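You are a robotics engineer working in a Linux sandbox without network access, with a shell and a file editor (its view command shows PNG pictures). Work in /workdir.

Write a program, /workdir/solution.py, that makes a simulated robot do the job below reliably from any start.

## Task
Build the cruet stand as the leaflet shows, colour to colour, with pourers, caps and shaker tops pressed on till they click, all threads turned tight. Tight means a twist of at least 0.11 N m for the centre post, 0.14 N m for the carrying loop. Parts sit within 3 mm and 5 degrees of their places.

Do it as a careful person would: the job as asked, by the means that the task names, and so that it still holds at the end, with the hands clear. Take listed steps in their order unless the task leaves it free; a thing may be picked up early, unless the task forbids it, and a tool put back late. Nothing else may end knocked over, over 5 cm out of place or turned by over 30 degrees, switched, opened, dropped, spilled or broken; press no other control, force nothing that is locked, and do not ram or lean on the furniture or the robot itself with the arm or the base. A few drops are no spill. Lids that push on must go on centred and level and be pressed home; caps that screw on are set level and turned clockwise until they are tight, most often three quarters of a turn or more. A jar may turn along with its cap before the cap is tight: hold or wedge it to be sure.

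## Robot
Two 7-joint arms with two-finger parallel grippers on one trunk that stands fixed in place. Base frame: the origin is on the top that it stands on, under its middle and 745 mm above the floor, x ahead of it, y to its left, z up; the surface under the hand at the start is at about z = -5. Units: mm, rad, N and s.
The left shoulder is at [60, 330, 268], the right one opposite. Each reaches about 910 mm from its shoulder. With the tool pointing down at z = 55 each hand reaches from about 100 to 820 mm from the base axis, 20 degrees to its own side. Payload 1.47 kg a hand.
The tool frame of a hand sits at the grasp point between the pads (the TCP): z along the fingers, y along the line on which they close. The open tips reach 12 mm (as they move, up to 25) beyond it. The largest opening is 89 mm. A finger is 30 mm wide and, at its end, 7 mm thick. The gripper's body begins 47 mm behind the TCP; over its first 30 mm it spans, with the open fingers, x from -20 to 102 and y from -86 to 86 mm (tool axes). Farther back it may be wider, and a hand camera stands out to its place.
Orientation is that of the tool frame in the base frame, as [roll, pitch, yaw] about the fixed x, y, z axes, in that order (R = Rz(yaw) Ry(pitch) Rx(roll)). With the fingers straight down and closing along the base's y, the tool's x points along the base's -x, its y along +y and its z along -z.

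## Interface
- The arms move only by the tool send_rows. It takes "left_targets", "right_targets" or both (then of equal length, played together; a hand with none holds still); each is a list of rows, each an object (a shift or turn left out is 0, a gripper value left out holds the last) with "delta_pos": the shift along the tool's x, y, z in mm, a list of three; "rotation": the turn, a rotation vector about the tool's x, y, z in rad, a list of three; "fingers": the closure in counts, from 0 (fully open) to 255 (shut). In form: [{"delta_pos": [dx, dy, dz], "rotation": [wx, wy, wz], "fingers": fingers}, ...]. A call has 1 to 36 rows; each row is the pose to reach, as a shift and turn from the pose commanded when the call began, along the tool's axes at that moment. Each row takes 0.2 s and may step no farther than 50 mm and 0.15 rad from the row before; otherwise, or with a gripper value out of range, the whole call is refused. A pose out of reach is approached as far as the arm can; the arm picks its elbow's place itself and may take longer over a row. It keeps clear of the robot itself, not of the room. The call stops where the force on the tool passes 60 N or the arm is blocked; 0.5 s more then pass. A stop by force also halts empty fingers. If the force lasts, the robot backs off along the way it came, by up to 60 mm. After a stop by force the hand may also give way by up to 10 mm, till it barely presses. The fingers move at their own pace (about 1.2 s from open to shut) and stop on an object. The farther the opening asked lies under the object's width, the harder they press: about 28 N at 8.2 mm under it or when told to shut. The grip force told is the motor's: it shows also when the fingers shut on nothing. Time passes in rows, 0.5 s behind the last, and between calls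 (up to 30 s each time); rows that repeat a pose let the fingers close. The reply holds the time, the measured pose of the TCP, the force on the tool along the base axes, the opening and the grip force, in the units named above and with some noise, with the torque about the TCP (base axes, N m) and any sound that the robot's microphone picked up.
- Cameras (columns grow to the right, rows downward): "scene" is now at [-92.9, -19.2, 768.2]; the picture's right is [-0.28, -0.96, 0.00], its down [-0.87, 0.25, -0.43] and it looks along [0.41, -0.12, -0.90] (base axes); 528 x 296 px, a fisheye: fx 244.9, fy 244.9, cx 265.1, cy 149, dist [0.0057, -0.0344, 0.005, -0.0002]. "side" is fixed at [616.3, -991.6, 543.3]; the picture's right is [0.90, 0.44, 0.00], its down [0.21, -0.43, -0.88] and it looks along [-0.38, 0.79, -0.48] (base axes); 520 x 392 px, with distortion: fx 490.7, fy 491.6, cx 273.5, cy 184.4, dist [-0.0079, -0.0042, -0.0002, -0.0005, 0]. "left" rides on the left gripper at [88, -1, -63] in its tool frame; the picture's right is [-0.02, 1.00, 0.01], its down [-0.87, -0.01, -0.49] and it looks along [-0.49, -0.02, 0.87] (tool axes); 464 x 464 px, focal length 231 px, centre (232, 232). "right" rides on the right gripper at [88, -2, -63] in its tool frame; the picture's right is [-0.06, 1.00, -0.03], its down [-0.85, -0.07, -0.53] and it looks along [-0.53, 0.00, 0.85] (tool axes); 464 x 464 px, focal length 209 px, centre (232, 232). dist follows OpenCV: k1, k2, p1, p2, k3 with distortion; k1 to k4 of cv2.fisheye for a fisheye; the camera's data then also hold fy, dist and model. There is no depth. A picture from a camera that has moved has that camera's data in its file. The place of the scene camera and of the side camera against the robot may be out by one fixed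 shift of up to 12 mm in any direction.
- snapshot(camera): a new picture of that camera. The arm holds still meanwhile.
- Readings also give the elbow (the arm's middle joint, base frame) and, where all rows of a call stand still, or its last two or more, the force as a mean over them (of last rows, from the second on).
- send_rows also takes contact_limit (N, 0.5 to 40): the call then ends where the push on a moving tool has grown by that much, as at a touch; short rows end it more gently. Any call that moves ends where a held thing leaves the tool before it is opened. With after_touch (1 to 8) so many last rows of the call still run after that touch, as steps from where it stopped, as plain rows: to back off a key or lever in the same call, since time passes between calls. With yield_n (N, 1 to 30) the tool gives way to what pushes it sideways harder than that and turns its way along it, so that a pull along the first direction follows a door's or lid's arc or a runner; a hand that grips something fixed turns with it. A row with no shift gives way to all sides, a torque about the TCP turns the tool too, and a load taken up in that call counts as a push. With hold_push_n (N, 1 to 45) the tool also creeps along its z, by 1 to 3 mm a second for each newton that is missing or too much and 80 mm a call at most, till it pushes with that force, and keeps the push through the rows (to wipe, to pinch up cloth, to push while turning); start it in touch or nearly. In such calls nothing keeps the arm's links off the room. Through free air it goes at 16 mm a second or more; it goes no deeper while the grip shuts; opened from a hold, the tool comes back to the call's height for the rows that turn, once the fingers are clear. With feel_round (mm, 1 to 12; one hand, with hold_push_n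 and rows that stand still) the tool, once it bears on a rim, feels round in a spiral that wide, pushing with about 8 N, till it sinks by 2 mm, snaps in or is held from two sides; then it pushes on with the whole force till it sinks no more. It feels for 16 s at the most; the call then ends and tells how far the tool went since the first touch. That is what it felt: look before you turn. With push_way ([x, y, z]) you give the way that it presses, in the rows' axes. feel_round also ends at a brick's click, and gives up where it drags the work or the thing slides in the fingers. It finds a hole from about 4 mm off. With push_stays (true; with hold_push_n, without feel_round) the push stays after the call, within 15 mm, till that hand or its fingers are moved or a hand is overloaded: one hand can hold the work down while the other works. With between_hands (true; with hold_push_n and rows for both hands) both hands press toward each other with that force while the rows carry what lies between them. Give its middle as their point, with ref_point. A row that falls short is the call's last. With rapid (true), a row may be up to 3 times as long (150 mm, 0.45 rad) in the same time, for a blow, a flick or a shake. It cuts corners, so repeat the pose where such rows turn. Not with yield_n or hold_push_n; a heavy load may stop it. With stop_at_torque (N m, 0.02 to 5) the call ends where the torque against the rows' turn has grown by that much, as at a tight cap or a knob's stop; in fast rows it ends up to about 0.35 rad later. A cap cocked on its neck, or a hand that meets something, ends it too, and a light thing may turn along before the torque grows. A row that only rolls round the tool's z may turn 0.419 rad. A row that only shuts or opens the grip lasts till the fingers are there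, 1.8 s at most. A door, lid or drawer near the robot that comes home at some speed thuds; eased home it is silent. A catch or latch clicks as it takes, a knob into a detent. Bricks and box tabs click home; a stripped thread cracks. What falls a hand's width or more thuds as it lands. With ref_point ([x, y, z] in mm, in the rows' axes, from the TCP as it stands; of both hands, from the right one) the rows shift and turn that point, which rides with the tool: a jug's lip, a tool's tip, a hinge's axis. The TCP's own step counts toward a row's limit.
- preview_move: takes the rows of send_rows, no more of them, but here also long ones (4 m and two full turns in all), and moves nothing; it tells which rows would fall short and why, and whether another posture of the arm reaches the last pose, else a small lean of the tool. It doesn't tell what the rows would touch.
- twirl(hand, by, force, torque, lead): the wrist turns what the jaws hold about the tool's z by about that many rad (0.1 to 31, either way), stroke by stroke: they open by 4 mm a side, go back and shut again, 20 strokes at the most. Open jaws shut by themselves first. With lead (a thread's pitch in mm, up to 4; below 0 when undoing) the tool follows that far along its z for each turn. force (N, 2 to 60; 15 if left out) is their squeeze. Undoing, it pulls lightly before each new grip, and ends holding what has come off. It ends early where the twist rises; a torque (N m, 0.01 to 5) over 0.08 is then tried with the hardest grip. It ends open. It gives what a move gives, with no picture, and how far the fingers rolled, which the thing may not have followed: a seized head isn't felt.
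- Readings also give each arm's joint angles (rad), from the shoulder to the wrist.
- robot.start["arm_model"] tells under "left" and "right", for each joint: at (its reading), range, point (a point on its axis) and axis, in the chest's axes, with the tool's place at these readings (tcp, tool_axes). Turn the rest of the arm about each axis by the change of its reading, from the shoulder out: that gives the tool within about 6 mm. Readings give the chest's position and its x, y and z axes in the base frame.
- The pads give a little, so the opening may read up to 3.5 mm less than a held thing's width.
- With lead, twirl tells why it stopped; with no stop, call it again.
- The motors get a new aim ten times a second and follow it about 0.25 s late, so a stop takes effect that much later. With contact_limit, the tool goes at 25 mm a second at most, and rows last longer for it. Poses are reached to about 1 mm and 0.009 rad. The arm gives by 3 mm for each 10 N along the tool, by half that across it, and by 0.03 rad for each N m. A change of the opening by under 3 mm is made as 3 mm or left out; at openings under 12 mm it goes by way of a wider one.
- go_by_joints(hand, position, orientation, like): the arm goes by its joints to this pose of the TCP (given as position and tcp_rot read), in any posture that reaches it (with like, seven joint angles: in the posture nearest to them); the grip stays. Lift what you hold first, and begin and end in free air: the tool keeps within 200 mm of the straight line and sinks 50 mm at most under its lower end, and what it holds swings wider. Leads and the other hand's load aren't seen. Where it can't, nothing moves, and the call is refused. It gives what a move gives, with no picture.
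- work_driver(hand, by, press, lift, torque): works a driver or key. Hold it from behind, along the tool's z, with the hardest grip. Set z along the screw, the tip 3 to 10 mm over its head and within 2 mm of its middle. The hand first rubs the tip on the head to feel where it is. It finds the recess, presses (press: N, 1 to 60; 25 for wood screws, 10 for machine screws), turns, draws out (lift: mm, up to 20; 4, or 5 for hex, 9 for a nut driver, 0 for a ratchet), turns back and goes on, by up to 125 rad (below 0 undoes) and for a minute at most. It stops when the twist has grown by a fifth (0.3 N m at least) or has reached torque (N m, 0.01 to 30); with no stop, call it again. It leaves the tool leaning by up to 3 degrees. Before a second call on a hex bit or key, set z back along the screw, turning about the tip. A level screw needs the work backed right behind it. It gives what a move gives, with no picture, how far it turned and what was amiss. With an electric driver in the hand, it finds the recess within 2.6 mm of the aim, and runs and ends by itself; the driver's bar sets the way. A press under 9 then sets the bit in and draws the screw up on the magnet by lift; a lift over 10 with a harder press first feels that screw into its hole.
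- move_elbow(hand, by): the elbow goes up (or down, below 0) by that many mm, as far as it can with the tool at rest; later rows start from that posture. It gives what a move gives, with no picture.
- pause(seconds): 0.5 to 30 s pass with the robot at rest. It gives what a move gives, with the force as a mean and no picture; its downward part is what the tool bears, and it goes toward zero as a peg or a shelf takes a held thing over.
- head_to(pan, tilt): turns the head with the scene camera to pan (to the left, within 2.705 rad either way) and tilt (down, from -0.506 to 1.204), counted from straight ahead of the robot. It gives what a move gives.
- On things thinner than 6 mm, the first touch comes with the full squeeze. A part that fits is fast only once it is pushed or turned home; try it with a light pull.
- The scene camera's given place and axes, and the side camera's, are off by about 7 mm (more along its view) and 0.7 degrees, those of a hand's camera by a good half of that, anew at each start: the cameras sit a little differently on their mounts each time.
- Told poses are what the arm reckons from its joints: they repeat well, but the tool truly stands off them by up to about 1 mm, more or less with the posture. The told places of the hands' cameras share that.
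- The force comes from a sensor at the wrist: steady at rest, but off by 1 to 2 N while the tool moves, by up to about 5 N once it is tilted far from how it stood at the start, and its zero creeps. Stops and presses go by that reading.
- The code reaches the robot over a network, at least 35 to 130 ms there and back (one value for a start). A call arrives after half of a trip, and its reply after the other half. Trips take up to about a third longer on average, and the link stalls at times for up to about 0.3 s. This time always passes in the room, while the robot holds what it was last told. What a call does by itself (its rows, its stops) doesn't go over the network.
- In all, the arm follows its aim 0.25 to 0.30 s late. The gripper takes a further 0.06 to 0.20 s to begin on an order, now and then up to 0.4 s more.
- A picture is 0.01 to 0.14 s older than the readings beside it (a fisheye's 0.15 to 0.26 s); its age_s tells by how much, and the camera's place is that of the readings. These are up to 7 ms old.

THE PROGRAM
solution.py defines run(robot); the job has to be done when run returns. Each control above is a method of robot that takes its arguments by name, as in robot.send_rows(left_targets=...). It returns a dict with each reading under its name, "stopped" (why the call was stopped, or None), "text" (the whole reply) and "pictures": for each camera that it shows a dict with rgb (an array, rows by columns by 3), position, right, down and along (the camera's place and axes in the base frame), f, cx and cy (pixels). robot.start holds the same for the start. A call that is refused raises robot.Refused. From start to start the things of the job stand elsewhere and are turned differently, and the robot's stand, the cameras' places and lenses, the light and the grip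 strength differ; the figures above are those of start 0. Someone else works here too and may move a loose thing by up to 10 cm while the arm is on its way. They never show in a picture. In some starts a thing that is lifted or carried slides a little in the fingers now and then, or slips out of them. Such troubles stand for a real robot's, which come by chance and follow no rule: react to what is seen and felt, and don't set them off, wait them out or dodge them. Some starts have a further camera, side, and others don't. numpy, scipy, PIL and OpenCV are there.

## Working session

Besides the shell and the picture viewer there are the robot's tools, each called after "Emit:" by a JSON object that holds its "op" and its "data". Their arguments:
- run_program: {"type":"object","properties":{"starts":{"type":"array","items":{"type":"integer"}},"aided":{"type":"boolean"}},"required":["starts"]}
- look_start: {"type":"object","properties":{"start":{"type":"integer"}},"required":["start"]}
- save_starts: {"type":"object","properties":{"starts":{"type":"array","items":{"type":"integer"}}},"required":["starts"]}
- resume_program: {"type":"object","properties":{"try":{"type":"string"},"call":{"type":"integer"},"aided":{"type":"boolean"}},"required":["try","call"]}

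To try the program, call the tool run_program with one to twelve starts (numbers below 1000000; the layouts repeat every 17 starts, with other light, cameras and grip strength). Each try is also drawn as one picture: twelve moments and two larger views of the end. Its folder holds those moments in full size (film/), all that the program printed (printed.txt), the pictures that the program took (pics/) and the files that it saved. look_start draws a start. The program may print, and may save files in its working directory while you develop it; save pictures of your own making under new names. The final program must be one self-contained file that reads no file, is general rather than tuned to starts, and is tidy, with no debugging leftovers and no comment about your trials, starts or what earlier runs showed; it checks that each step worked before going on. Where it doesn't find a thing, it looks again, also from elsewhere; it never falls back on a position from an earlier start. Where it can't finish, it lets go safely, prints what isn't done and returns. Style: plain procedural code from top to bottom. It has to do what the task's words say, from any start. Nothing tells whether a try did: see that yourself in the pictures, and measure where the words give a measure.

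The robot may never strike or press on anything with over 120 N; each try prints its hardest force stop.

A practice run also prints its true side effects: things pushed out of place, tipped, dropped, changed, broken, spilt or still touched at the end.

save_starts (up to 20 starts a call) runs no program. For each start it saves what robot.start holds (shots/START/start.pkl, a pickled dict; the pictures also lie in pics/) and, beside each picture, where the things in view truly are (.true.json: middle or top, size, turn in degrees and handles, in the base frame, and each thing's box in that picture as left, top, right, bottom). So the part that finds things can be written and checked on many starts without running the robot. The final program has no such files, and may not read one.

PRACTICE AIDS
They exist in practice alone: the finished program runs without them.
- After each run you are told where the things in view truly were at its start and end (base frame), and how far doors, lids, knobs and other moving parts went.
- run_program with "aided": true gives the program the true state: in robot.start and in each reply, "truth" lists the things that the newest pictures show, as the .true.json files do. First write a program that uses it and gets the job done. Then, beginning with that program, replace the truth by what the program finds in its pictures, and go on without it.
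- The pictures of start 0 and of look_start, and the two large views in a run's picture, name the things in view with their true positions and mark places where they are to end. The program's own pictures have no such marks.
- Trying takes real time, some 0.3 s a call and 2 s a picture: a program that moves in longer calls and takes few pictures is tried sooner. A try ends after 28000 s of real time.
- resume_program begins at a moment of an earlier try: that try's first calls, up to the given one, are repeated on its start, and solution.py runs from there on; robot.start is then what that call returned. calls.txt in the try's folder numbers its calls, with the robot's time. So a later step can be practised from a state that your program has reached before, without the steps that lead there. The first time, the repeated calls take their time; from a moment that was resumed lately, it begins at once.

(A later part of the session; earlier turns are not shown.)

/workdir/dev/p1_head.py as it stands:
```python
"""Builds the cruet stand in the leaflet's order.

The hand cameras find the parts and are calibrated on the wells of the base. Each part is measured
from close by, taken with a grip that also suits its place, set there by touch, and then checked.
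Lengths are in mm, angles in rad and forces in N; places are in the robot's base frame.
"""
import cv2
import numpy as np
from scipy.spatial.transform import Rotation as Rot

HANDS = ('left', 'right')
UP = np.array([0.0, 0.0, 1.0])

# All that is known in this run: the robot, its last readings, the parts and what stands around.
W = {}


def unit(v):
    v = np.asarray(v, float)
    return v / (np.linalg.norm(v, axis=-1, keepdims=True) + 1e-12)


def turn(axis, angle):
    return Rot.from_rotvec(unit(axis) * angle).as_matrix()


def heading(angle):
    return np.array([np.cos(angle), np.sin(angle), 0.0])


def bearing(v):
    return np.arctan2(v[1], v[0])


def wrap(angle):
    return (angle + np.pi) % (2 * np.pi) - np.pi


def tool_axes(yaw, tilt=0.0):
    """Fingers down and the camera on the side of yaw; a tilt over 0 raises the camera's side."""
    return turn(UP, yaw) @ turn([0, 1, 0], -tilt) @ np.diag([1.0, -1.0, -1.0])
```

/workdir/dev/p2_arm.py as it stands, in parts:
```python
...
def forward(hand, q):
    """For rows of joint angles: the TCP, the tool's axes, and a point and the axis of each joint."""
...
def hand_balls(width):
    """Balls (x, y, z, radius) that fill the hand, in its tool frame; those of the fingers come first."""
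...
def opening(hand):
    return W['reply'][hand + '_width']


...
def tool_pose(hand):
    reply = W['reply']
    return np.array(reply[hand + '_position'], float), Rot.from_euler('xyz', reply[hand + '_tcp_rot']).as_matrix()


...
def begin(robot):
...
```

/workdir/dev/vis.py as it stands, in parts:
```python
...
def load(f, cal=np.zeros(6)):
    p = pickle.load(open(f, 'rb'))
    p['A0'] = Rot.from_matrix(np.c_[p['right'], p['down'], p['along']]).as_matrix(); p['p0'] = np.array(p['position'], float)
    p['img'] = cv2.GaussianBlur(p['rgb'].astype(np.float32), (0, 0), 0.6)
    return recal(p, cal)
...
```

```bash
cd /workdir; cat dev/p2_arm.py; cat dev/e5.py
```

```text
# ---------------------------------------------------------------- kinematics

def load_arms(start):
    chest = np.array(start['chest position'], float)
    for hand in HANDS:
        model = start['arm_model'][hand]
        axis = unit(model['axis'])
        W['arm'][hand] = dict(
            at=np.array(model['at']), low=np.array(model['range'])[:, 0], high=np.array(model['range'])[:, 1],
            point=np.array(model['point']) + chest, axis=axis, cross=[np.cross(np.eye(3), a) for a in axis],
            tcp=np.array(model['tcp']) + chest, axes=Rot.from_matrix(np.array(model['tool_axes']).T).as_matrix())


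def forward(hand, q):
    """For rows of joint angles: the TCP, the tool's axes, and a point and the axis of each joint."""
    arm, q = W['arm'][hand], np.atleast_2d(q)
    R, shift = np.tile(np.eye(3), (len(q), 1, 1)), np.zeros((len(q), 3))
    points, axes = np.zeros((len(q), 7, 3)), np.zeros((len(q), 7, 3))
    for j in range(7):
        points[:, j] = R @ arm['point'][j] + shift
        axes[:, j] = R @ arm['axis'][j]
        K, angle = arm['cross'][j], (q[:, j] - arm['at'][j])[:, None, None]
        R = R @ (np.eye(3) + np.sin(angle) * K + (1 - np.cos(angle)) * (K @ K))
        shift = points[:, j] - R @ arm['point'][j]
    return R @ arm['tcp'] + shift, R @ arm['axes'], points, axes


EASY_POSTURE = np.array([0, -0.2, 0, 2.1, 0, 1.2, 0])
EASY_WEIGHT = np.array([0.3, 0.6, 0.7, 0.3, 0.45, 0.35, 0.15])


def inverse(hand, p, R, q, steps, relax=0):
    """Joint angles near q for tool poses. The first `relax` steps also draw toward an easy posture."""
    arm, q = W['arm'][hand], np.atleast_2d(q).copy()
    for step in range(steps):
        tcp, axes, points, joint_axes = forward(hand, q)
        error = np.hstack([(p - tcp) / 250, Rot.from_matrix(R @ axes.transpose(0, 2, 1)).as_rotvec()])
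        J = np.concatenate([np.cross(joint_axes, tcp[:, None] - points) / 250, joint_axes], 2)
        pull = np.zeros_like(q)
        if step < relax:
            pull = 0.5 * (np.clip(q, arm['low'] + 0.4, arm['high'] - 0.4) - q) + 0.15 * EASY_WEIGHT ** 2 * (EASY_POSTURE - q)
        rest = error - np.einsum('njk,nj->nk', J, pull)
        dq = pull + (J @ np.linalg.solve(J.transpose(0, 2, 1) @ J + 1e-3 * np.eye(6), rest[:, :, None]))[:, :, 0]
        q += dq / np.maximum(1, np.abs(dq).max(1) / 0.6)[:, None]
        if relax:
            q[:, ::2] = wrap(q[:, ::2])
    return q, (np.linalg.norm(error, axis=1) < 4e-3) & (joint_room(hand, q) > 0.04)


def joint_room(hand, q):
    arm = W['arm'][hand]
    return np.minimum(q - arm['low'], arm['high'] - q).min(-1)


# ---------------------------------------------------------------- clearance

def tip_reach(width):
    """How far the finger tips stand beyond the TCP at an opening."""
    return np.sqrt(55.0 ** 2 - (width / 2 - 9.0) ** 2) - 30.0


def hand_balls(width):
    """Balls (x, y, z, radius) that fill the hand, in its tool frame; those of the fingers come first."""
    tip, balls = tip_reach(width), []
    for side in (-1, 1):
        balls += [(x, side * (width / 2 + 3.5), tip - z, 3.5) for x in (-12, -4, 4, 12) for z in (3, 12, 23, 35)]
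        balls += [(x, side * (width / 2 + 9), tip - z, 5) for x in (-5, 5) for z in (18, 32)]
    for side in (-1, 1):
        balls += [(0, side * (width / 2 + 12), tip - 47, 14), (0, side * (width / 2 + 26), tip - 61, 13),
                  (0, side * (56 + 0.25 * width), -33 - 0.38 * width, 13)]
    for z in (-56, -74, -94, -116, -138):
        back, front = -12 + 0.16 * (z + 56), 21 - 0.08 * (z + 56)
        balls += [(x, y, z, 12) for x in (back, front) for y in (-43, -26, -9, 9, 26, 43)]
        balls += [(4, y, z, 12) for y in ((-43, -26, -9, 9, 26, 43) if z == -56 else (-43, 43))]
    balls += [(x, y, z, 9) for x in (-51, -38) for y in (-16, 0, 16) for z in (-88, -101, -114)]
    balls += [(93, 0, -79, 27), (72, 0, -97, 12), (52, 0, -111, 12), (0, 45, -165, 14), (0, -45, -165, 14)]
    balls += [(0, 0, z, 46) for z in (-165, -200, -235, -268)]
    return np.array(balls, float)


FINGER_BALLS = 40


def arm_balls(points):
    """Balls round the links from the shoulder to the wrist, for rows of joint points."""
    shoulder, upper, elbow, wrist = points[:, 1], points[:, 2], points[:, 3], points[:, 5]
    middles = [shoulder, (shoulder + upper) / 2, (upper + elbow) / 2]
    middles += [elbow + t * (wrist - elbow) for t in (0.25, 0.5, 0.75, 1.0)]
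    return np.stack(middles, 1), np.array([95.0, 85, 105, 100, 85, 70, 68])


def block(middle, half, radius=0.0, axes=np.eye(3), name=''):
    """An obstacle: a box whose edges along its z are rounded by radius, so also a cylinder."""
    return dict(middle=np.array(middle, float), half=np.array(half, float), radius=radius, axes=axes, name=name)


def block_distance(b, X):
    d = np.abs((X - b['middle']) @ b['axes']) - b['half']
    x, y, z = d[..., 0], d[..., 1], d[..., 2]
    flat = np.hypot(np.maximum(x, 0), np.maximum(y, 0)) + np.minimum(np.maximum(x, y), 0) - b['radius']
    return np.hypot(np.maximum(flat, 0), np.maximum(z, 0)) + np.minimum(np.maximum(flat, z), 0)


def gaps(X, radii, blocks):
    """The free space round each ball, up to 40 mm."""
    gap = np.full(X.shape[:-1], 40.0)
    middle = X.mean(-2)
    extent = (np.linalg.norm(X - middle[:, None], axis=-1) + radii).max(-1)
    for b in blocks:
        near = block_distance(b, middle) < extent + 40
        if near.any():
            gap[near] = np.minimum(gap[near], block_distance(b, X[near]) - radii)
    return gap


def tool_gaps(p, R, balls, blocks):
    return gaps(balls[:, :3] @ R.transpose(0, 2, 1) + p[:, None], balls[:, 3], blocks)


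def robot_blocks():
    blocks = [block([0, 0, 30], [0, 0, 45], 56), block([0, 0, 105], [78, 26, 22]), block([-35, 0, 450], [45, 0, 380], 30)]
    for hand in HANDS:
        x, y, z = W['arm'][hand]['point'][0]
        blocks += [block([x, y, z / 2], [0, 0, z / 2], 56), block([x, y, 0], [0, 0, 12], 65)]
    return blocks


def posture_gaps(hand, q, blocks, other_q):
    """The least free space of an arm's links, and of its hand toward the robot's own arms."""
    tcp, axes, points, _ = forward(hand, q)
    links, radii = arm_balls(points)
    gap = gaps(links[:, 2:], radii[2:], blocks).min(1)
    spine = np.array([[0, 0, 0], [0, 0, -90], [90, 0, -80], [0, 0, -170], [0, 0, -260.0]])
    spine_radii = np.array([45.0, 68, 25, 48, 48])
    own = np.concatenate([links, spine @ axes.transpose(0, 2, 1) + tcp[:, None]], 1)
    radii = np.r_[radii, spine_radii]
    gap = np.minimum(gap, (np.linalg.norm(own[:, 6:] - own[:, :1], axis=2) - radii[6:] - 80).min(1))
    tcp, axes, points, _ = forward(other_hand(hand), other_q)
    other = np.vstack([arm_balls(points)[0][0], spine @ axes[0].T + tcp])
    between = np.linalg.norm(own[:, :, None] - other, axis=3) - radii[:, None] - radii
    return np.minimum(gap, between.min((1, 2)))


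# ---------------------------------------------------------------- moving

def other_hand(hand):
    return HANDS[1 - HANDS.index(hand)]


def joints(hand):
    return np.array(W['reply'][hand + '_joint angles'], float)


def opening(hand):
    return W['reply'][hand + '_width']


def force(hand):
    return np.array(W['reply'][hand + '_contact_force'], float)


def tool_pose(hand):
    reply = W['reply']
    return np.array(reply[hand + '_position'], float), Rot.from_euler('xyz', reply[hand + '_tcp_rot']).as_matrix()


def take_reply(hand, reply, aim):
    """Keeps the readings, and the pose that the next rows count from."""
    W['reply'] = reply
    p, R = tool_pose(hand)
    astray = aim is None or reply['stopped'] or 'out of reach' in reply['text']
    W['aim'][hand] = (p, R) if astray else aim
    log_reply(hand, reply, aim)  # DEV
    return reply


def rows_along(hand, poses, step, swing=0.14):
    """Rows that lead through the poses in straight lines."""
    p0, R0 = W['aim'][hand]
    rows, (p1, R1) = [], (p0, R0)
    for p, R in poses:
        w = Rot.from_matrix(R1.T @ R).as_rotvec()
        count = int(max(1, np.ceil(np.linalg.norm(p - p1) / step), np.ceil(np.linalg.norm(w) / swing)))
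        for t in np.arange(1, count + 1) / count:
            rotation = Rot.from_matrix(R0.T @ R1) * Rot.from_rotvec(t * w)
            rows.append(dict(delta_pos=(R0.T @ (p1 + t * (p - p1) - p0)).tolist(), rotation=rotation.as_rotvec().tolist()))
        p1, R1 = p, R
    return rows


def slide(hand, p, R=None, step=40.0, swing=0.14, **options):
    """Moves the tool in a straight line."""
    R = W['aim'][hand][1] if R is None else R
    step = max(step, np.linalg.norm(p - W['aim'][hand][0]) / 35)
    rows = rows_along(hand, [(p, R)], step, swing)
    return take_reply(hand, W['robot'].send_rows(**{hand + '_targets': rows}, **options), (np.array(p), R))


def set_opening(hand, width):
    counts = int(np.clip(round(255 * (1 - width / 89.0)), 0, 255))
    return take_reply(hand, W['robot'].send_rows(**{hand + '_targets': [dict(fingers=counts)]}), W['aim'][hand])


def in_reach(hand, poses):
    """Whether the robot itself would follow these poses from where the hand is."""
    rows = rows_along(hand, poses, 25.0, 0.3)
    return 'fall short' not in W['robot'].preview_move(**{hand + '_targets': rows[:36]})['text']


def leg_gap(hand, q0, q1, balls, blocks):
    """The free space along a straight way in the joints, less what is wanted that far from its ends."""
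    count = int(np.abs(q1 - q0).max() / 0.05) + 3
    q = np.linspace(q0, q1, count)
    tcp, axes = forward(hand, q)[:2]
    gap = np.minimum(tool_gaps(tcp, axes, balls, blocks).min(1), 15 + posture_gaps(hand, q, blocks, joints(other_hand(hand))))
    from_end = 3.0 * np.arange(count)
    wanted = np.minimum(22, np.minimum(gap[0] - 4 + from_end, gap[-1] - 4 + from_end[::-1]))
    return (gap - wanted).min()


def raised(hand, q):
    """Postures with the tool higher up, as far as the arm can follow."""
    tcp, axes = forward(hand, q)[:2]
    found = []
    for rise in (70, 140, 210):
        q, ok = inverse(hand, tcp + rise * UP, axes, q, 8)
        if not ok[0] or tcp[0, 2] + rise > 470:
            break
        found.append(q[0])
    return found


def swing_to(hand, q):
    """One straight way in the joints, in pieces short enough for the robot to take it as it is."""
    way = np.linspace(joints(hand), q, 21)
    tcp, axes = forward(hand, way)[:2]
    bulge = np.linalg.norm(tcp - np.linspace(tcp[0], tcp[-1], 21), axis=1).max()
    if bulge > 150 or tcp[:, 2].min() < min(tcp[0, 2], tcp[-1, 2]) - 35:
        return swing_to(hand, way[10]) and swing_to(hand, q)
    try:
        reply = W['robot'].go_by_joints(hand=hand, position=tcp[-1].tolist(), like=q.tolist(),
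                                        orientation=Rot.from_matrix(axes[-1]).as_euler('xyz').tolist())
    except W['robot'].Refused as e:
        log('refused', hand, q, joints(hand), e)  # DEV
        return False
    return not take_reply(hand, reply, (tcp[-1], axes[-1]))['stopped']


def travel(hand, q):
    """Takes the arm to a posture on a way that keeps it, and what it holds, clear of all else."""
    blocks, q0 = obstacles(), joints(hand)
    balls = np.vstack([hand_balls(opening(hand)), held_balls(hand)])
    routes = [[q]]
    if leg_gap(hand, q0, q, balls, blocks) < 0:
        starts, ends = [[]] + [[a] for a in raised(hand, q0)], [[]] + [[b] for b in raised(hand, q)]
        high = (q0 + q) / 2 * [1, 0, 1, 0, 1, 1, 1] + [0, -0.45, 0, 1.9, 0, 0, 0]
        rest = np.r_[W['park'][hand][:6], high[6]]
        routes = [a + m + b + [q] for a in starts for b in ends for m in ([], [high], [rest])]
        routes.sort(key=lambda r: np.abs(np.diff([q0] + r, axis=0)).max(1).sum() + 0.7 * len(r))
    known, refusals = {}, 0
    for route in routes:
        for a, b in zip([q0] + route, route):
            key = a.tobytes() + b.tobytes()
            if key not in known:
                known[key] = leg_gap(hand, a, b, balls, blocks) >= 0
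            if not known[key]:
                break
        else:
            return all(swing_to(hand, via) for via in route)
    log('no route', hand, q0, q)  # DEV
    return False


def park(hand):
    if np.abs(joints(hand) - W['park'][hand])[:6].max() > 0.25:
        return travel(hand, np.r_[W['park'][hand][:6], np.clip(joints(hand)[6], -1.5, 1.5)])
    return True


def find_postures(hand, p, R, blocks):
    """For paths of tool poses (paths x poses): the best joint angles at the first pose, and their cost.

    The cost is infinite where the arm can't follow a path."""
    count, length = p.shape[:2]
    wrist = p[:, -1] - 247 * R[:, -1, :, 2] - W['arm'][hand]['point'][0]
    toward = np.arctan2(wrist[:, 1], wrist[:, 0]) * W['arm'][hand]['axis'][0, 2]
    seeds = np.array([[0, -0.2, 0, 2.1, 0, 1.2, 0], [0.8, -0.5, -0.8, 2.4, -0.6, 1.2, 0], [-0.8, -0.5, 0.8, 2.4, 0.6, 1.2, 0],
                      [0, 0.2, 0, 2.1, 2.0, 0.6, -2], [0, 0.2, 0, 2.1, -2.0, 0.6, 2]])
    index = np.repeat(np.arange(count), len(seeds))
    q = np.tile(seeds, (count, 1))
    q[:, 0] += toward[index]
    q, ok = inverse(hand, p[index, -1], R[index, -1], q, 24, relax=19)
    cost = np.zeros(len(q))
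    for k in range(length - 1, -1, -1):
        q, index, cost = q[ok], index[ok], cost[ok]
        if not len(q):
            return np.zeros((count, 7)), np.full(count, np.inf)
        before = q
        q, ok = inverse(hand, p[index, k], R[index, k], q, 6)
        gap = posture_gaps(hand, q, blocks, W['park'][other_hand(hand)])
        ok &= (gap > 0) & (np.abs(q - before)[:, :6].max(1) < 0.7)
        strain = (((q - EASY_POSTURE) * EASY_WEIGHT) ** 2).sum(1) + 12 * np.maximum(0.3 - joint_room(hand, q), 0)
        cost = np.maximum(cost, strain + 0.06 * (40 - gap) + 8 * np.maximum(0.7 - q[:, 3], 0))
    cost = np.where(ok, cost + 0.3 * np.abs(q - joints(hand)).max(1), np.inf)
    best_q, best = np.zeros((count, 7)), np.full(count, np.inf)
    order = np.argsort(-cost)
    best_q[index[order]], best[index[order]] = q[order], cost[order]
    return best_q, best


def begin(robot):
    W.clear()
    W.update(robot=robot, reply=robot.start, arm={}, aim={}, park={}, held={}, parts={}, fixtures=[],
             mount={hand: np.zeros(6) for hand in HANDS})
    load_arms(robot.start)
    for hand in HANDS:
        W['aim'][hand] = tool_pose(hand)
        place = W['arm'][hand]['point'][0] * [1, 1.15, 0] + [260, 0, 390]
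        W['park'][hand] = inverse(hand, place, tool_axes(0), EASY_POSTURE, 30, relax=20)[0][0]
import pickle
def obstacles(): return robot_blocks() + [block([400,0,0],[600,1000,160]), block([800,0,0],[170,1000,260])]
def held_balls(hand): return np.zeros((0,4))
def snap(c, name):
    p = dict(W['robot'].snapshot(camera=c)['pictures'][c]); p['cam']=c
    if c in HANDS:
        p['tcp'], p['R'] = tool_pose(c); p['width'] = opening(c)
    p['q']={h:joints(h) for h in HANDS}
    pickle.dump(p, open(name+'.pkl', 'wb'))
def go(hand, p, R):
    q, c = find_postures(hand, np.array(p,float)[None,None], R[None,None], obstacles())
    log('go', hand, p, q[0], c[0])
    return np.isfinite(c[0]) and travel(hand, q[0])
def run(robot):
    begin(robot)
    for h in HANDS + HANDS: park(h)
    for h, s in (('left', 1), ('right', -1)):
        for i, (x, y, yaw, tilt) in enumerate(((230, 460, 0.4, 0.2), (440, 420, 0.1, 0.35), (440, 130, 0, 0.35), (220, 120, -0.3, 0.25))):
            if go(h, [x, s*y, 320], tool_axes(s*yaw, tilt)): snap(h, 's%s%d' % (h, i))
        park(h)
    snap('scene', 'scene')
```

```bash
cd /workdir; cat dev/vis.py; cat dev/truth.py; cat dev/g4.py; cat dev/mont.py
```

```text
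import numpy as np, cv2, pickle
from scipy.spatial.transform import Rotation as Rot
UP = np.array([0., 0, 1])
def unit(v):
    v = np.asarray(v, float)
    return v / (np.linalg.norm(v, axis=-1, keepdims=True) + 1e-12)
def solid(profile, at=(0, 0, 0), axis=(0, 0, 1), tag='body'):
    pr = np.array(profile, float)
    z0 = pr[:, 1].min() - 1
    mask = np.zeros((int((pr[:, 1].max() - z0 + 1) * 4) + 1, int((pr[:, 0].max() + 1) * 4) + 1), np.uint8)
    cv2.fillPoly(mask, [np.round((pr - [0, z0]) * 64).astype(np.int32)], 1, shift=4)
    mask = cv2.erode(mask, np.ones((3, 3), np.uint8))
    return dict(profile=pr, at=np.array(at, float), axis=np.array(axis, float), mask=mask.astype(bool), z0=z0, tag=tag)
def inside(shape, X):
    hit = np.zeros(X.shape[:-1], bool)
    for s in shape:
        d = X - s['at']; z = d @ s['axis']
        r = np.sqrt(np.maximum((d * d).sum(-1) - z * z, 0))
        m = s['mask']
        hit |= m[np.clip(np.round((z - s['z0']) * 4).astype(int), 0, m.shape[0] - 1), np.minimum(np.round(r * 4).astype(int), m.shape[1] - 1)]
    return hit
def raw_outline(shape, eye, nring=24, nline=6):
    Xs, Ts, Os, keep, sil, tags = [], [], [], [], [], []
    for si, s in enumerate(shape):
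        a = s['axis']; d = eye - s['at']; h = d @ a
        u = d - h * a + 1e-6; rho = np.linalg.norm(u); u = u / rho; v = np.cross(a, u)
        pr = s['profile']; e = np.roll(pr, -1, 0) - pr
        nrm = unit(np.c_[e[:, 1], -e[:, 0]])
        ang = (np.arange(nring) + 0.5) * 2 * np.pi / nring
        rad = np.cos(ang)[:, None] * u + np.sin(ang)[:, None] * v
        for i, (r, z) in enumerate(pr):
            if r > 0:
                f = [(rho * np.cos(ang) - r) * n[0] + (h - z) * n[1] > 0 for n in (nrm[i - 1], nrm[i])]
                Xs.append(s['at'] + r * rad + z * a); Ts.append(np.cross(a, rad))
                o = nrm[i - 1] + nrm[i]; Os.append(o[0] * rad + o[1] * a)
                sil.append(f[0] != f[1]); keep.append((f[0] != f[1]) | (f[0] & (nrm[i - 1] @ nrm[i] < 0.6))); tags.append(np.full(nring, si))
            if abs(e[i, 1]) > 1e-9 and max(r, r + e[i, 0]) > 0:
                c = (r - (h - z) * nrm[i, 1] / nrm[i, 0]) / rho
                t = (np.arange(nline) + 0.5)[:, None] / nline
                for sg in (-1, 1):
                    w = np.clip(c, -1, 1) * u + sg * np.sqrt(max(1 - c * c, 0)) * v
                    Xs.append(s['at'] + (r + t * e[i, 0]) * w + (z + t * e[i, 1]) * a)
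                    Ts.append(np.tile(unit(e[i, 0] * w + e[i, 1] * a), (nline, 1))); Os.append(np.tile(nrm[i, 0] * w + nrm[i, 1] * a, (nline, 1)))
                    keep.append(np.full(nline, abs(c) < 1)); sil.append(np.ones(nline, bool)); tags.append(np.full(nline, si))
    X, T, O = map(np.vstack, (Xs, Ts, Os))
    N = unit(np.cross(T, eye - X)); N *= np.where((N * O).sum(1) < 0, -1, 1)[:, None]
    return X, N, np.hstack(keep), np.hstack(sil), np.hstack(tags)
def seen(shape, X, N, eye):
    ray = unit(eye - X); t = np.r_[np.arange(1, 12, 1.0), np.arange(12, 60, 2.0), np.arange(60, 150, 5)]
    vis = ~inside(shape, X[:, None] + ray[:, None] * t[:, None]).any(1)
    outer = ~inside(shape, (X + 0.8 * N)[:, None] + ray[:, None] * np.r_[-t, 0, t][:, None]).any(1)
    return vis, outer
def load(f, cal=np.zeros(6)):
    p = pickle.load(open(f, 'rb'))
    p['A0'] = Rot.from_matrix(np.c_[p['right'], p['down'], p['along']]).as_matrix(); p['p0'] = np.array(p['position'], float)
    p['img'] = cv2.GaussianBlur(p['rgb'].astype(np.float32), (0, 0), 0.6)
    return recal(p, cal)
def recal(p, cal):
    p = dict(p)
    p['A'] = p['A0'] @ Rot.from_rotvec(np.array(cal[3:6]) / 200).as_matrix(); p['eye'] = p['p0'] + p['A0'] @ cal[:3]
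    return p
def project(v, X):
    d = (X - v['eye']) @ v['A']
    return d[..., :2] / d[..., 2:] * v['f'] + [v['cx'] - 0.5, v['cy'] - 0.5]
def ray(v, px):
    px = np.asarray(px, float)
    return unit(np.concatenate([(px - [v['cx'] - 0.5, v['cy'] - 0.5]) / v['f'], np.ones(px.shape[:-1] + (1,))], -1) @ v['A'].T)
def sample(img, px):
    return cv2.remap(img, px.astype(np.float32), None, cv2.INTER_LINEAR, borderMode=cv2.BORDER_REPLICATE)
def edges(v, X, N, w):
    p = project(v, X); n = unit(project(v, X + 0.1 * N) - p)
    t = np.arange(-w - 1, w + 1.01, 0.25)
    prof = sample(v['img'], p[:, None] + n[:, None] * t[:, None])
    g = np.linalg.norm(prof[:, 6:] - prof[:, :-6], axis=2); t = t[3:-3]
    k = np.argmax(g * np.exp(-0.5 * (t / w) ** 2), 1)
    win = np.abs(t[None] - t[k][:, None]) <= 1.26
    top = g[np.arange(len(k)), k]
    ww = np.maximum(g - 0.6 * top[:, None], 0) * win + 1e-9
    ok = (p > 4).all(1) & (p < 460).all(1)
    return p, n, (ww * t).sum(1) / ww.sum(1), top / (top + 20) * ok
def fit(model, x, views, widths=(4, 3, 2, 1.5, 1.5, 1.2), only_outer=True, prior=None, verbose=True):
    # model(x, view) -> (view, shape, origin, R)
    x = np.array(x, float); x0 = x.copy()
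    def pts(x, v):
        v, shape, o, R = model(x, v); eye = (v['eye'] - o) @ R
        X, N, keep, sil, tag = raw_outline(shape, eye)
        return v, shape, o, R, eye, X, N, keep
    for w in widths:
        Js, ds, ws = [], [], []
        for v0 in views:
            v, shape, o, R, eye, X, N, keep = pts(x, v0)
            vis, outer = seen(shape, X, N, eye)
            m = keep & vis & (outer | (not only_outer))
            p, n, d, wt = edges(v, X[m] @ R.T + o, N[m] @ R.T, w)
            J = []
            for i in range(len(x)):
                x1 = x.copy(); x1[i] += 0.02
                v1, _, o1, R1, _, X1, _, _ = pts(x1, v0)
                J.append(((project(v1, X1[m] @ R1.T + o1) - p) * n).sum(1) / 0.02)
            Js.append(np.array(J).T); ds.append(d); ws.append(wt)
        J, d, wt = np.vstack(Js), np.hstack(ds), np.hstack(ws)
        dx = np.zeros(len(x)); P = np.diag(1 / np.array(prior if prior is not None else [30] * len(x), float) ** 2)
        for k in range(6):
            r = d - J @ dx; W = wt / (1 + (r / (0.3 * w)) ** 2)
            H = J.T @ (J * W[:, None]) + P
            dx = np.linalg.solve(H, J.T @ (W * d) + P @ (x0 - x))
        x += dx
    if verbose: print('x', np.round(x, 2), '\n   sd', np.round(np.sqrt(np.diag(np.linalg.inv(H))) * 0.5, 2), 'res', np.round(np.median(np.abs(r)), 3), [float(np.round(np.median(np.abs(a)), 2)) for a in ds])
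    return x
def overlay(model, x, views, out, size=60, sc=5, cols=4, gain=1.3):
    ims = []
    for v0 in views:
        v, shape, o, R = model(x, v0); eye = (v['eye'] - o) @ R
        X, N, keep, sil, tag = raw_outline(shape, eye); vis, outer = seen(shape, X, N, eye); m = keep & vis
        p = project(v, X[m] @ R.T + o); c = (p.max(0) + p.min(0)) / 2
        s = size * sc / max(size, np.ptp(p, axis=0).max() * 1.2)
        M = np.array([[s, 0, size * sc / 2 - c[0] * s], [0, s, size * sc / 2 - c[1] * s]])
        im = cv2.warpAffine(np.clip(v['rgb'][:, :, ::-1] * gain, 0, 255).astype(np.uint8), M, (size * sc, size * sc), flags=cv2.INTER_CUBIC)
        for q, ou in zip(p * s + M[:, 2], outer[m]): cv2.circle(im, tuple(np.round(q * 4).astype(int)), 3, (0, 255, 0) if ou else (255, 0, 255), -1, cv2.LINE_AA, 2)
        ims.append(im[::-1, ::-1])
    if out is None: return ims
    tile(ims, out, cols)
def tile(ims, out, cols):
    ims = list(ims)
    while len(ims) % cols: ims.append(np.zeros_like(ims[0]))
    cv2.imwrite(out, np.vstack([np.hstack(ims[i:i + cols]) for i in range(0, len(ims), cols)]))
np.set_printoptions(suppress=True, linewidth=200)
import json,glob
def truth(s):
    T={}
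    for f in glob.glob(f'/workdir/shots/{s}/pics/*.true.json'):
        for t in json.load(open(f))['things']: T[t['name']]=t
    return T
from vis import *
cal=[-0.84,2.08,1.18,.9,.16,.23]
def ortho(v,o,ax,ay,xr,yr,sc=2.5,step=20,gain=2.0):
    xs=np.arange(xr[0],xr[1],1/sc); ys=np.arange(yr[0],yr[1],1/sc)
    X=np.array(o)+xs[None,:,None]*np.array(ax)+ys[:,None,None]*np.array(ay)
    im=sample(v['rgb'].astype(np.float32),project(v,X))
    im=(np.clip(im/255,0,1)**(1/gain)*255)[:,:,::-1].astype(np.uint8).copy()
    for a in range(-1000,1000,step):
        for b in range(-1000,1000,step):
            cv2.circle(im,(int((a-xr[0])*sc),int((b-yr[0])*sc)),1 if a and b else 2,(0,255,255) if a and b else (0,0,255),-1)
    return im
if __name__=='__main__':
    ims=[ortho(load(f'../runs/007_start0/hand{i}.pkl',cal),[400,100,250],[1,0,0],[0,0,-1],(-130,120) if i==0 else (-100,100),(-310,40)) for i in range(3)]
    cv2.imwrite('/tmp/m.png',np.hstack(ims))
import sys, pickle, cv2, numpy as np
# usage: mont.py out cols scale [rot] files...
out, cols, sc = sys.argv[1], int(sys.argv[2]), float(sys.argv[3])
fs = sys.argv[4:]; rot=False; crop=None
if fs[0]=='rot': rot=True; fs=fs[1:]
if fs[0].startswith('crop='): crop=list(map(int,fs[0][5:].split(','))); fs=fs[1:]
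ims=[]
for f in fs:
    im = pickle.load(open(f,'rb'))['rgb'][:,:,::-1].copy() if f.endswith('pkl') else cv2.imread(f)
    if crop: im=im[crop[1]:crop[3],crop[0]:crop[2]]
    if rot: im=im[::-1,::-1].copy()
    im=cv2.resize(im,None,fx=sc,fy=sc,interpolation=cv2.INTER_CUBIC)
    cv2.putText(im,f.split('/')[-1][:-4],(4,14),0,0.5,(0,255,255),1)
    ims.append(im)
H=max(i.shape[0] for i in ims); W=max(i.shape[1] for i in ims)
ims=[np.pad(i,((0,H-i.shape[0]),(0,W-i.shape[1]),(0,0))) for i in ims]
while len(ims)%cols: ims.append(np.zeros_like(ims[0]))
cv2.imwrite(out,np.vstack([np.hstack(ims[i:i+cols]) for i in range(0,len(ims),cols)]))
```

```bash
cd /workdir; grep -l "leant" runs/008_*/log.txt; grep -c "no route\|refused" runs/008_*/log.txt; for d in runs/008_*; do echo $d $(ls $d | grep pkl | tr '\n' ' '); done; python dev/mont.py /tmp/m.png 4 0.9 rot runs/008_start1/sleft{0,1,2,3}.pkl runs/008_start1/sright{0,1,2,3}.pkl
```

```text
runs/008_start0/log.txt
runs/008_start10/log.txt
runs/008_start8/log.txt
runs/008_start0/log.txt:0
runs/008_start1/log.txt:0
runs/008_start10/log.txt:0
runs/008_start11/log.txt:0
runs/008_start12/log.txt:0
runs/008_start13/log.txt:0
runs/008_start14/log.txt:0
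runs/008_start15/log.txt:0
runs/008_start20/log.txt:0
runs/008_start5/log.txt:0
runs/008_start7/log.txt:0
runs/008_start8/log.txt:0
runs/008_start0 scene.pkl sleft0.pkl sleft1.pkl sleft2.pkl sright0.pkl sright1.pkl sright2.pkl sright3.pkl
runs/008_start1 scene.pkl sleft0.pkl sleft1.pkl sleft2.pkl sleft3.pkl sright0.pkl sright1.pkl sright2.pkl sright3.pkl
runs/008_start10 scene.pkl sleft0.pkl sleft1.pkl sleft2.pkl sright0.pkl sright1.pkl sright2.pkl sright3.pkl
runs/008_start11 scene.pkl sleft0.pkl sleft1.pkl sleft2.pkl sleft3.pkl sright0.pkl sright1.pkl sright2.pkl sright3.pkl
runs/008_start12 scene.pkl sleft0.pkl sleft1.pkl sleft2.pkl sleft3.pkl sright0.pkl sright1.pkl sright2.pkl sright3.pkl
runs/008_start13 scene.pkl sleft0.pkl sleft1.pkl sleft2.pkl sleft3.pkl sright0.pkl sright1.pkl sright2.pkl sright3.pkl
runs/008_start14 scene.pkl sleft0.pkl sleft1.pkl sleft2.pkl sleft3.pkl sright0.pkl sright1.pkl sright2.pkl sright3.pkl
runs/008_start15 scene.pkl sleft0.pkl sleft1.pkl sleft2.pkl sleft3.pkl sright0.pkl sright1.pkl sright2.pkl sright3.pkl
runs/008_start20 scene.pkl sleft0.pkl sleft1.pkl sleft2.pkl sleft3.pkl sright0.pkl sright1.pkl sright2.pkl sright3.pkl
runs/008_start5 scene.pkl sleft0.pkl sleft1.pkl sleft2.pkl sleft3.pkl sright0.pkl sright1.pkl sright2.pkl sright3.pkl
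runs/008_start7 scene.pkl sleft0.pkl sleft1.pkl sleft2.pkl sleft3.pkl sright0.pkl sright1.pkl sright2.pkl sright3.pkl
runs/008_start8 scene.pkl sleft0.pkl sleft1.pkl sleft2.pkl sright0.pkl sright1.pkl sright2.pkl sright3.pkl
```

View /tmp/m.png

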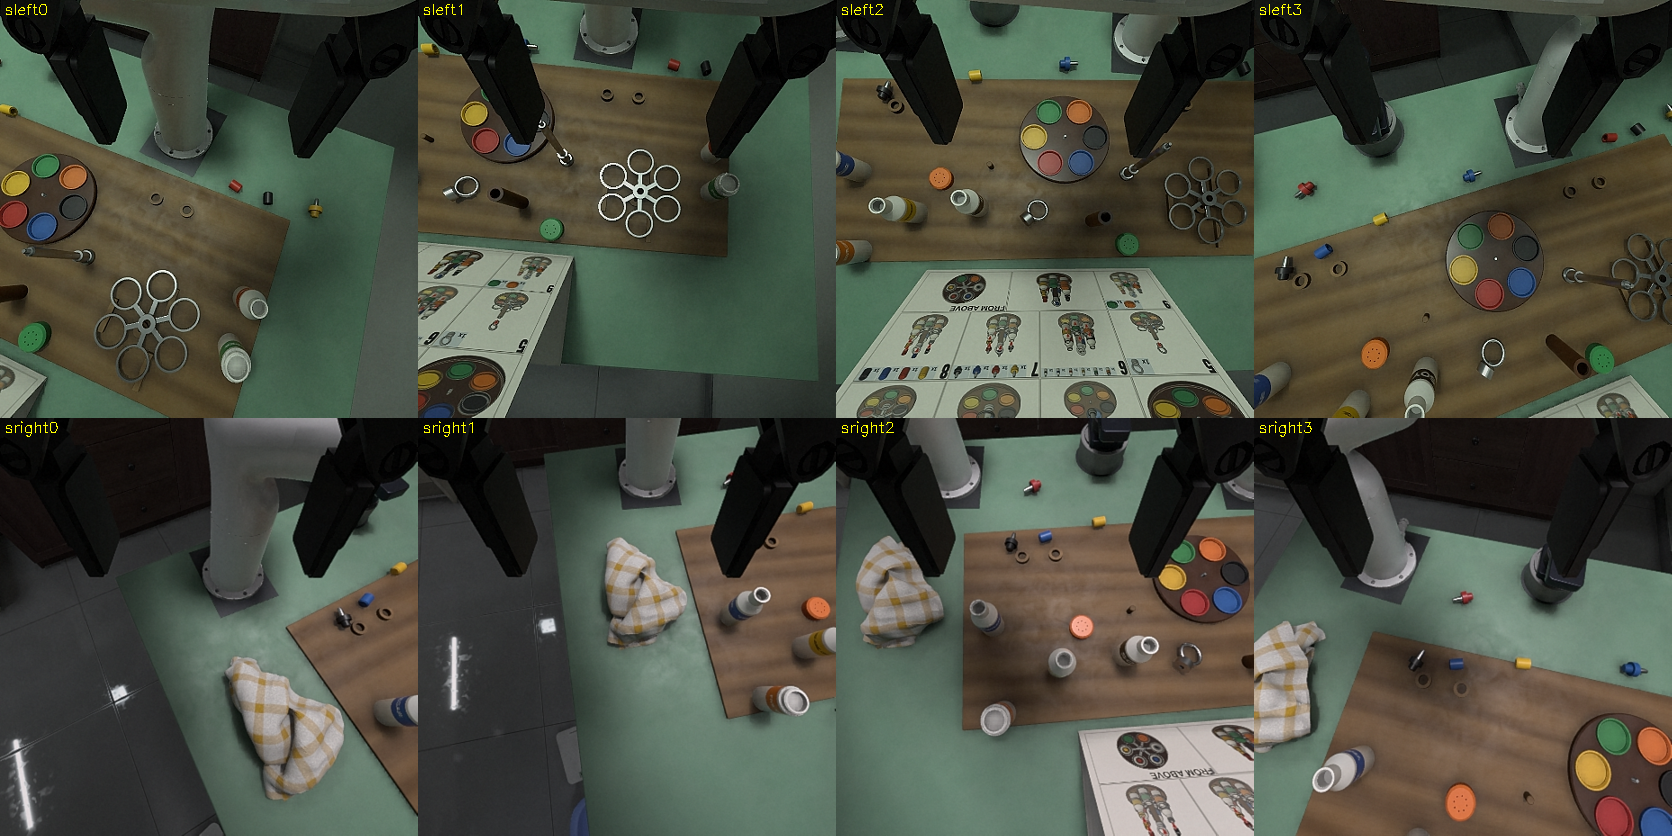

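View /workdir/start0/pics/000_side.png

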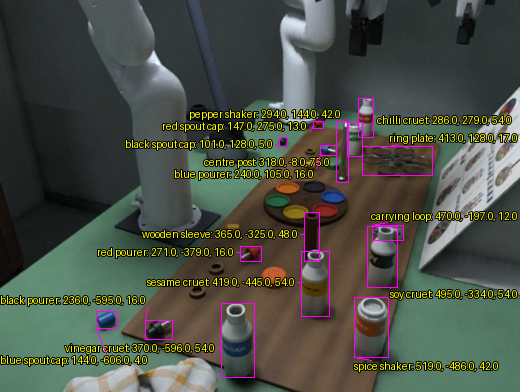

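```bash
cd /workdir; for s in 0 8 10; do grep -B1 -A2 "leant" runs/008_start$s/log.txt | cut -c1-420; echo; done; python dev/mont.py /tmp/m.png 3 1.1 runs/008_start{0,8,10,1,20,5}/scene.pkl
```

```text
[10.9 7] go left [220, 120, 320] [ 0.88 -0.94  0.12  2.55 -0.06  1.33  0.67] 0.47
[13.3 9]    . left [238.7 115.1 323.7] e [18.7 -4.9  3.7] F [0.1 0.3 0. ] T [-0.04  0.01 -0.02] w 88.7 0.1 the left forearm leant on something, up to 95 N hardest press of base, trunk or arm so far: 61 N stopped (left hand): the arm was blocked (forearm on something outside); the commanded pose is now the measured one
[15.0 10]    . left [319.5 381.5 390. ] e [-0.49  1.92  0.  ] F [0.5 0.3 0.4] T [-0.05  0.06  0.  ] w 88.7 0.0 hardest press of base, trunk or arm so far: 61 N
[15.0 10] go right [230, -460, 320] [-0.62 -1.13 -0.05  2.61 -0.    1.46 -0.24] 0.76

[10.7 8] go left [220, 120, 320] [ 0.88 -0.94  0.12  2.55 -0.06  1.33  0.67] 0.46
[13.0 9]    . left [271.3 110.  327.1] e [ 51.3 -10.    7.1] F [ 0.   0.1 -0.1] T [ 0.    0.   -0.01] w 88.8 0.1 the left forearm leant on something, up to 119 N hardest press of base, trunk or arm so far: 71 N stopped (left hand): the arm was blocked (forearm on something outside); the commanded pose is now the measured one
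[15.4 11]    . left [320.3 378.9 390. ] e [ 0.31 -0.61  0.  ] F [-0.2  0.1  0. ] T [-0.02 -0.01  0.  ] w 88.8 0.1 hardest press of base, trunk or arm so far: 71 N
[15.4 11] go right [230, -460, 320] [-0.26 -1.18 -0.23  2.61 -0.22  1.5   0.02] 0.86

[10.2 7] go left [220, 120, 320] [ 0.88 -0.94  0.12  2.55 -0.06  1.33  0.67] 0.47
[12.8 9]    . left [303.7 104.6 326.8] e [ 83.7 -15.4   6.8] F [0.4 0.2 0.2] T [-0.04  0.06 -0.01] w 88.9 0.1 the left forearm leant on something, up to 392 N hardest press of base, trunk or arm so far: 353 N stopped (left hand): the arm was blocked (forearm on something outside); the commanded pose is now the measured one
[15.2 11]    . left [320.3 378.8 390. ] e [ 0.38 -0.64 -0.  ] F [-0.1 -0.3  0.1] T [ 0.05 -0.02 -0.01] w 88.9 0.1 hardest press of base, trunk or arm so far: 353 N
[15.2 11] go right [230, -460, 320] [-0.62 -1.13 -0.05  2.61 -0.    1.46 -0.24] 0.76
```

View /tmp/m.png

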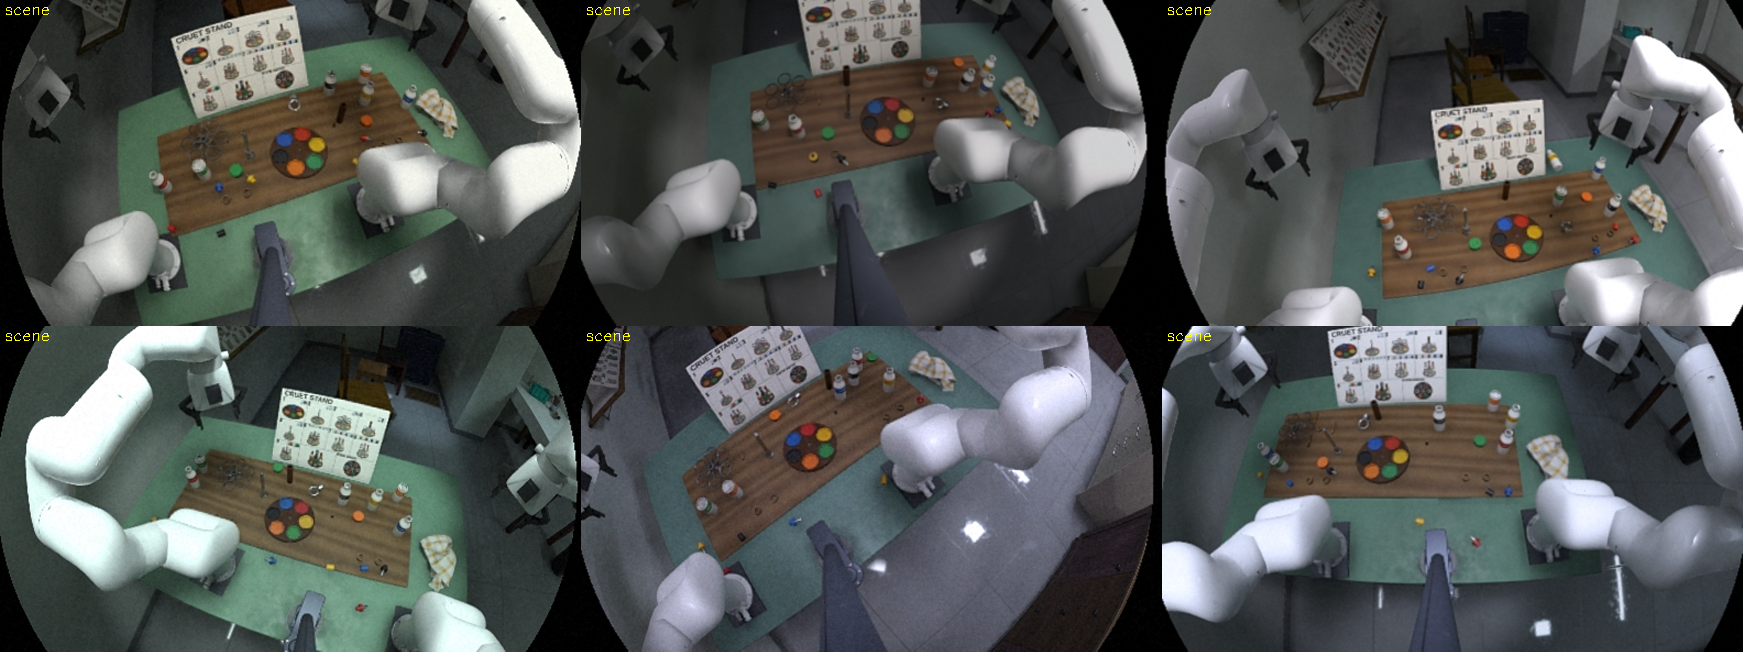

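```bash
cd /workdir/dev; cat > p3_eye.py <<'EOF'


# ---------------------------------------------------------------- pictures

def camera(view):
    """The place and the axes of a view's camera, corrected by how it sits on its mount."""
    mount = W['mount'][view['hand']]
    return view['place'] + view['axes'] @ mount[:3], view['axes'] @ Rot.from_rotvec(mount[3:]).as_matrix()


def project(view, X):
    eye, axes = camera(view)
    d = (X - eye) @ axes
    return d[..., :2] / np.maximum(d[..., 2:], 1.0) * view['f'] + view['centre']


def sample(image, pixels):
    """The image's values at the pixels; 0 outside of it."""
    flat = pixels.reshape(-1, 2).astype(np.float32)
    rows = np.pad(flat, ((0, 1000 - len(flat) % 1000), (0, 0))).reshape(-1, 1000, 2)
    values = cv2.remap(image, np.clip(rows, -9, 9000), None, cv2.INTER_LINEAR)
    return values.reshape((-1,) + image.shape[2:])[:len(flat)].reshape(pixels.shape[:-1] + image.shape[2:])


BALL = unit(np.random.default_rng(0).normal(size=(150, 3)))


def cover(view, mask, balls):
    """Clears the mask where the balls (x, y, z, radius) stand in the picture."""
    eye, axes = camera(view)
    for ball in balls:
        X = ball[:3] + ball[3] * BALL
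        X = X[(X - eye) @ axes[:, 2] > 10]
        if len(X) > 2 and np.linalg.norm(ball[:3] - eye) > ball[3] + 10:
            cv2.fillConvexPoly(mask, cv2.convexHull(project(view, X).astype(np.int32)), 0)


def snap(hand):
    """A new view of a hand's camera. Its mask `clear` leaves out what the robot itself hides."""
    picture = W['robot'].snapshot(camera=hand)['pictures'][hand]
    rgb = cv2.GaussianBlur(np.asarray(picture['rgb'], np.float32), (0, 0), 0.7)
    view = dict(hand=hand, place=np.array(picture['position'], float), f=picture['f'], rgb=rgb,
                axes=Rot.from_matrix(np.c_[picture['right'], picture['down'], picture['along']]).as_matrix(),
                centre=np.array([picture['cx'], picture['cy']]) - 0.5, clear=np.zeros(rgb.shape[:2], np.float32))
    view['clear'][4:-4, 4:-4] = 1
    for side in HANDS:
        (p, R), balls = tool_pose(side), hand_balls(opening(side))
        cover(view, view['clear'], np.c_[balls[:, :3] @ R.T + p, balls[:, 3] + 2])
    return view
EOF
cat > off.py <<'EOF'
# offline harness: loads the program's parts and replays saved pictures
import pickle, glob, os, sys, time
os.chdir('/workdir/dev')
for _f in ['p1_head.py', 'p2_arm.py'] + sorted(glob.glob('p[3-9]*.py')):
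    exec(compile(open(_f).read(), _f, 'exec'))
from truth import truth
np.set_printoptions(suppress=True, linewidth=220, precision=2)
def log(*a): print(*[round(float(x), 2) if isinstance(x, (float, np.floating)) else x for x in a])
def log_reply(*a): pass
def keep(*a, **k): pass
class Fake:
    def snapshot(self, camera): return {'pictures': {camera: self.pic}}
def boot(s):
    r = Fake(); r.start = pickle.load(open(f'/workdir/shots/{s}/start.pkl', 'rb')); begin(r)
def old_view(f):
    p = pickle.load(open(f, 'rb')); W['robot'].pic = p; rep = dict(W['reply']); W['reply'] = rep
    for h in HANDS:
        if 'q' in p:
            tcp, axes = forward(h, p['q'][h])[:2]
            rep[h + '_joint angles'] = p['q'][h]; rep[h + '_position'] = tcp[0]; rep[h + '_tcp_rot'] = Rot.from_matrix(axes[0]).as_euler('xyz')
    h = p['cam']
    rep[h + '_position'] = p['tcp']; rep[h + '_tcp_rot'] = Rot.from_matrix(p['R']).as_euler('xyz'); rep[h + '_width'] = p.get('width', 88.8)
    return snap(h)
def tile(ims, out, cols):
    ims = list(ims); H = max(i.shape[0] for i in ims); Wd = max(i.shape[1] for i in ims)
    ims = [np.pad(i, ((0, H - i.shape[0]), (0, Wd - i.shape[1]), (0, 0))) for i in ims]
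    while len(ims) % cols: ims.append(np.zeros_like(ims[0]))
    cv2.imwrite(out, np.vstack([np.hstack(ims[i:i + cols]) for i in range(0, len(ims), cols)]))
def u8(im, g=1.0): return np.ascontiguousarray(np.clip(im[..., ::-1] * g, 0, 255).astype(np.uint8))
EOF
cat > h1.py <<'EOF'
from off import *
boot(1)
ims=[]
for n in ('sleft0','sright2'):
    v=old_view(f'../runs/008_start1/{n}.pkl')
    im=u8(v['rgb'],1.5); im[v['clear']==0,0]=160; ims.append(im[::-1,::-1])
tile(ims,'/tmp/m.png',2)
EOF
python h1.py
```

```text
(no output)
```

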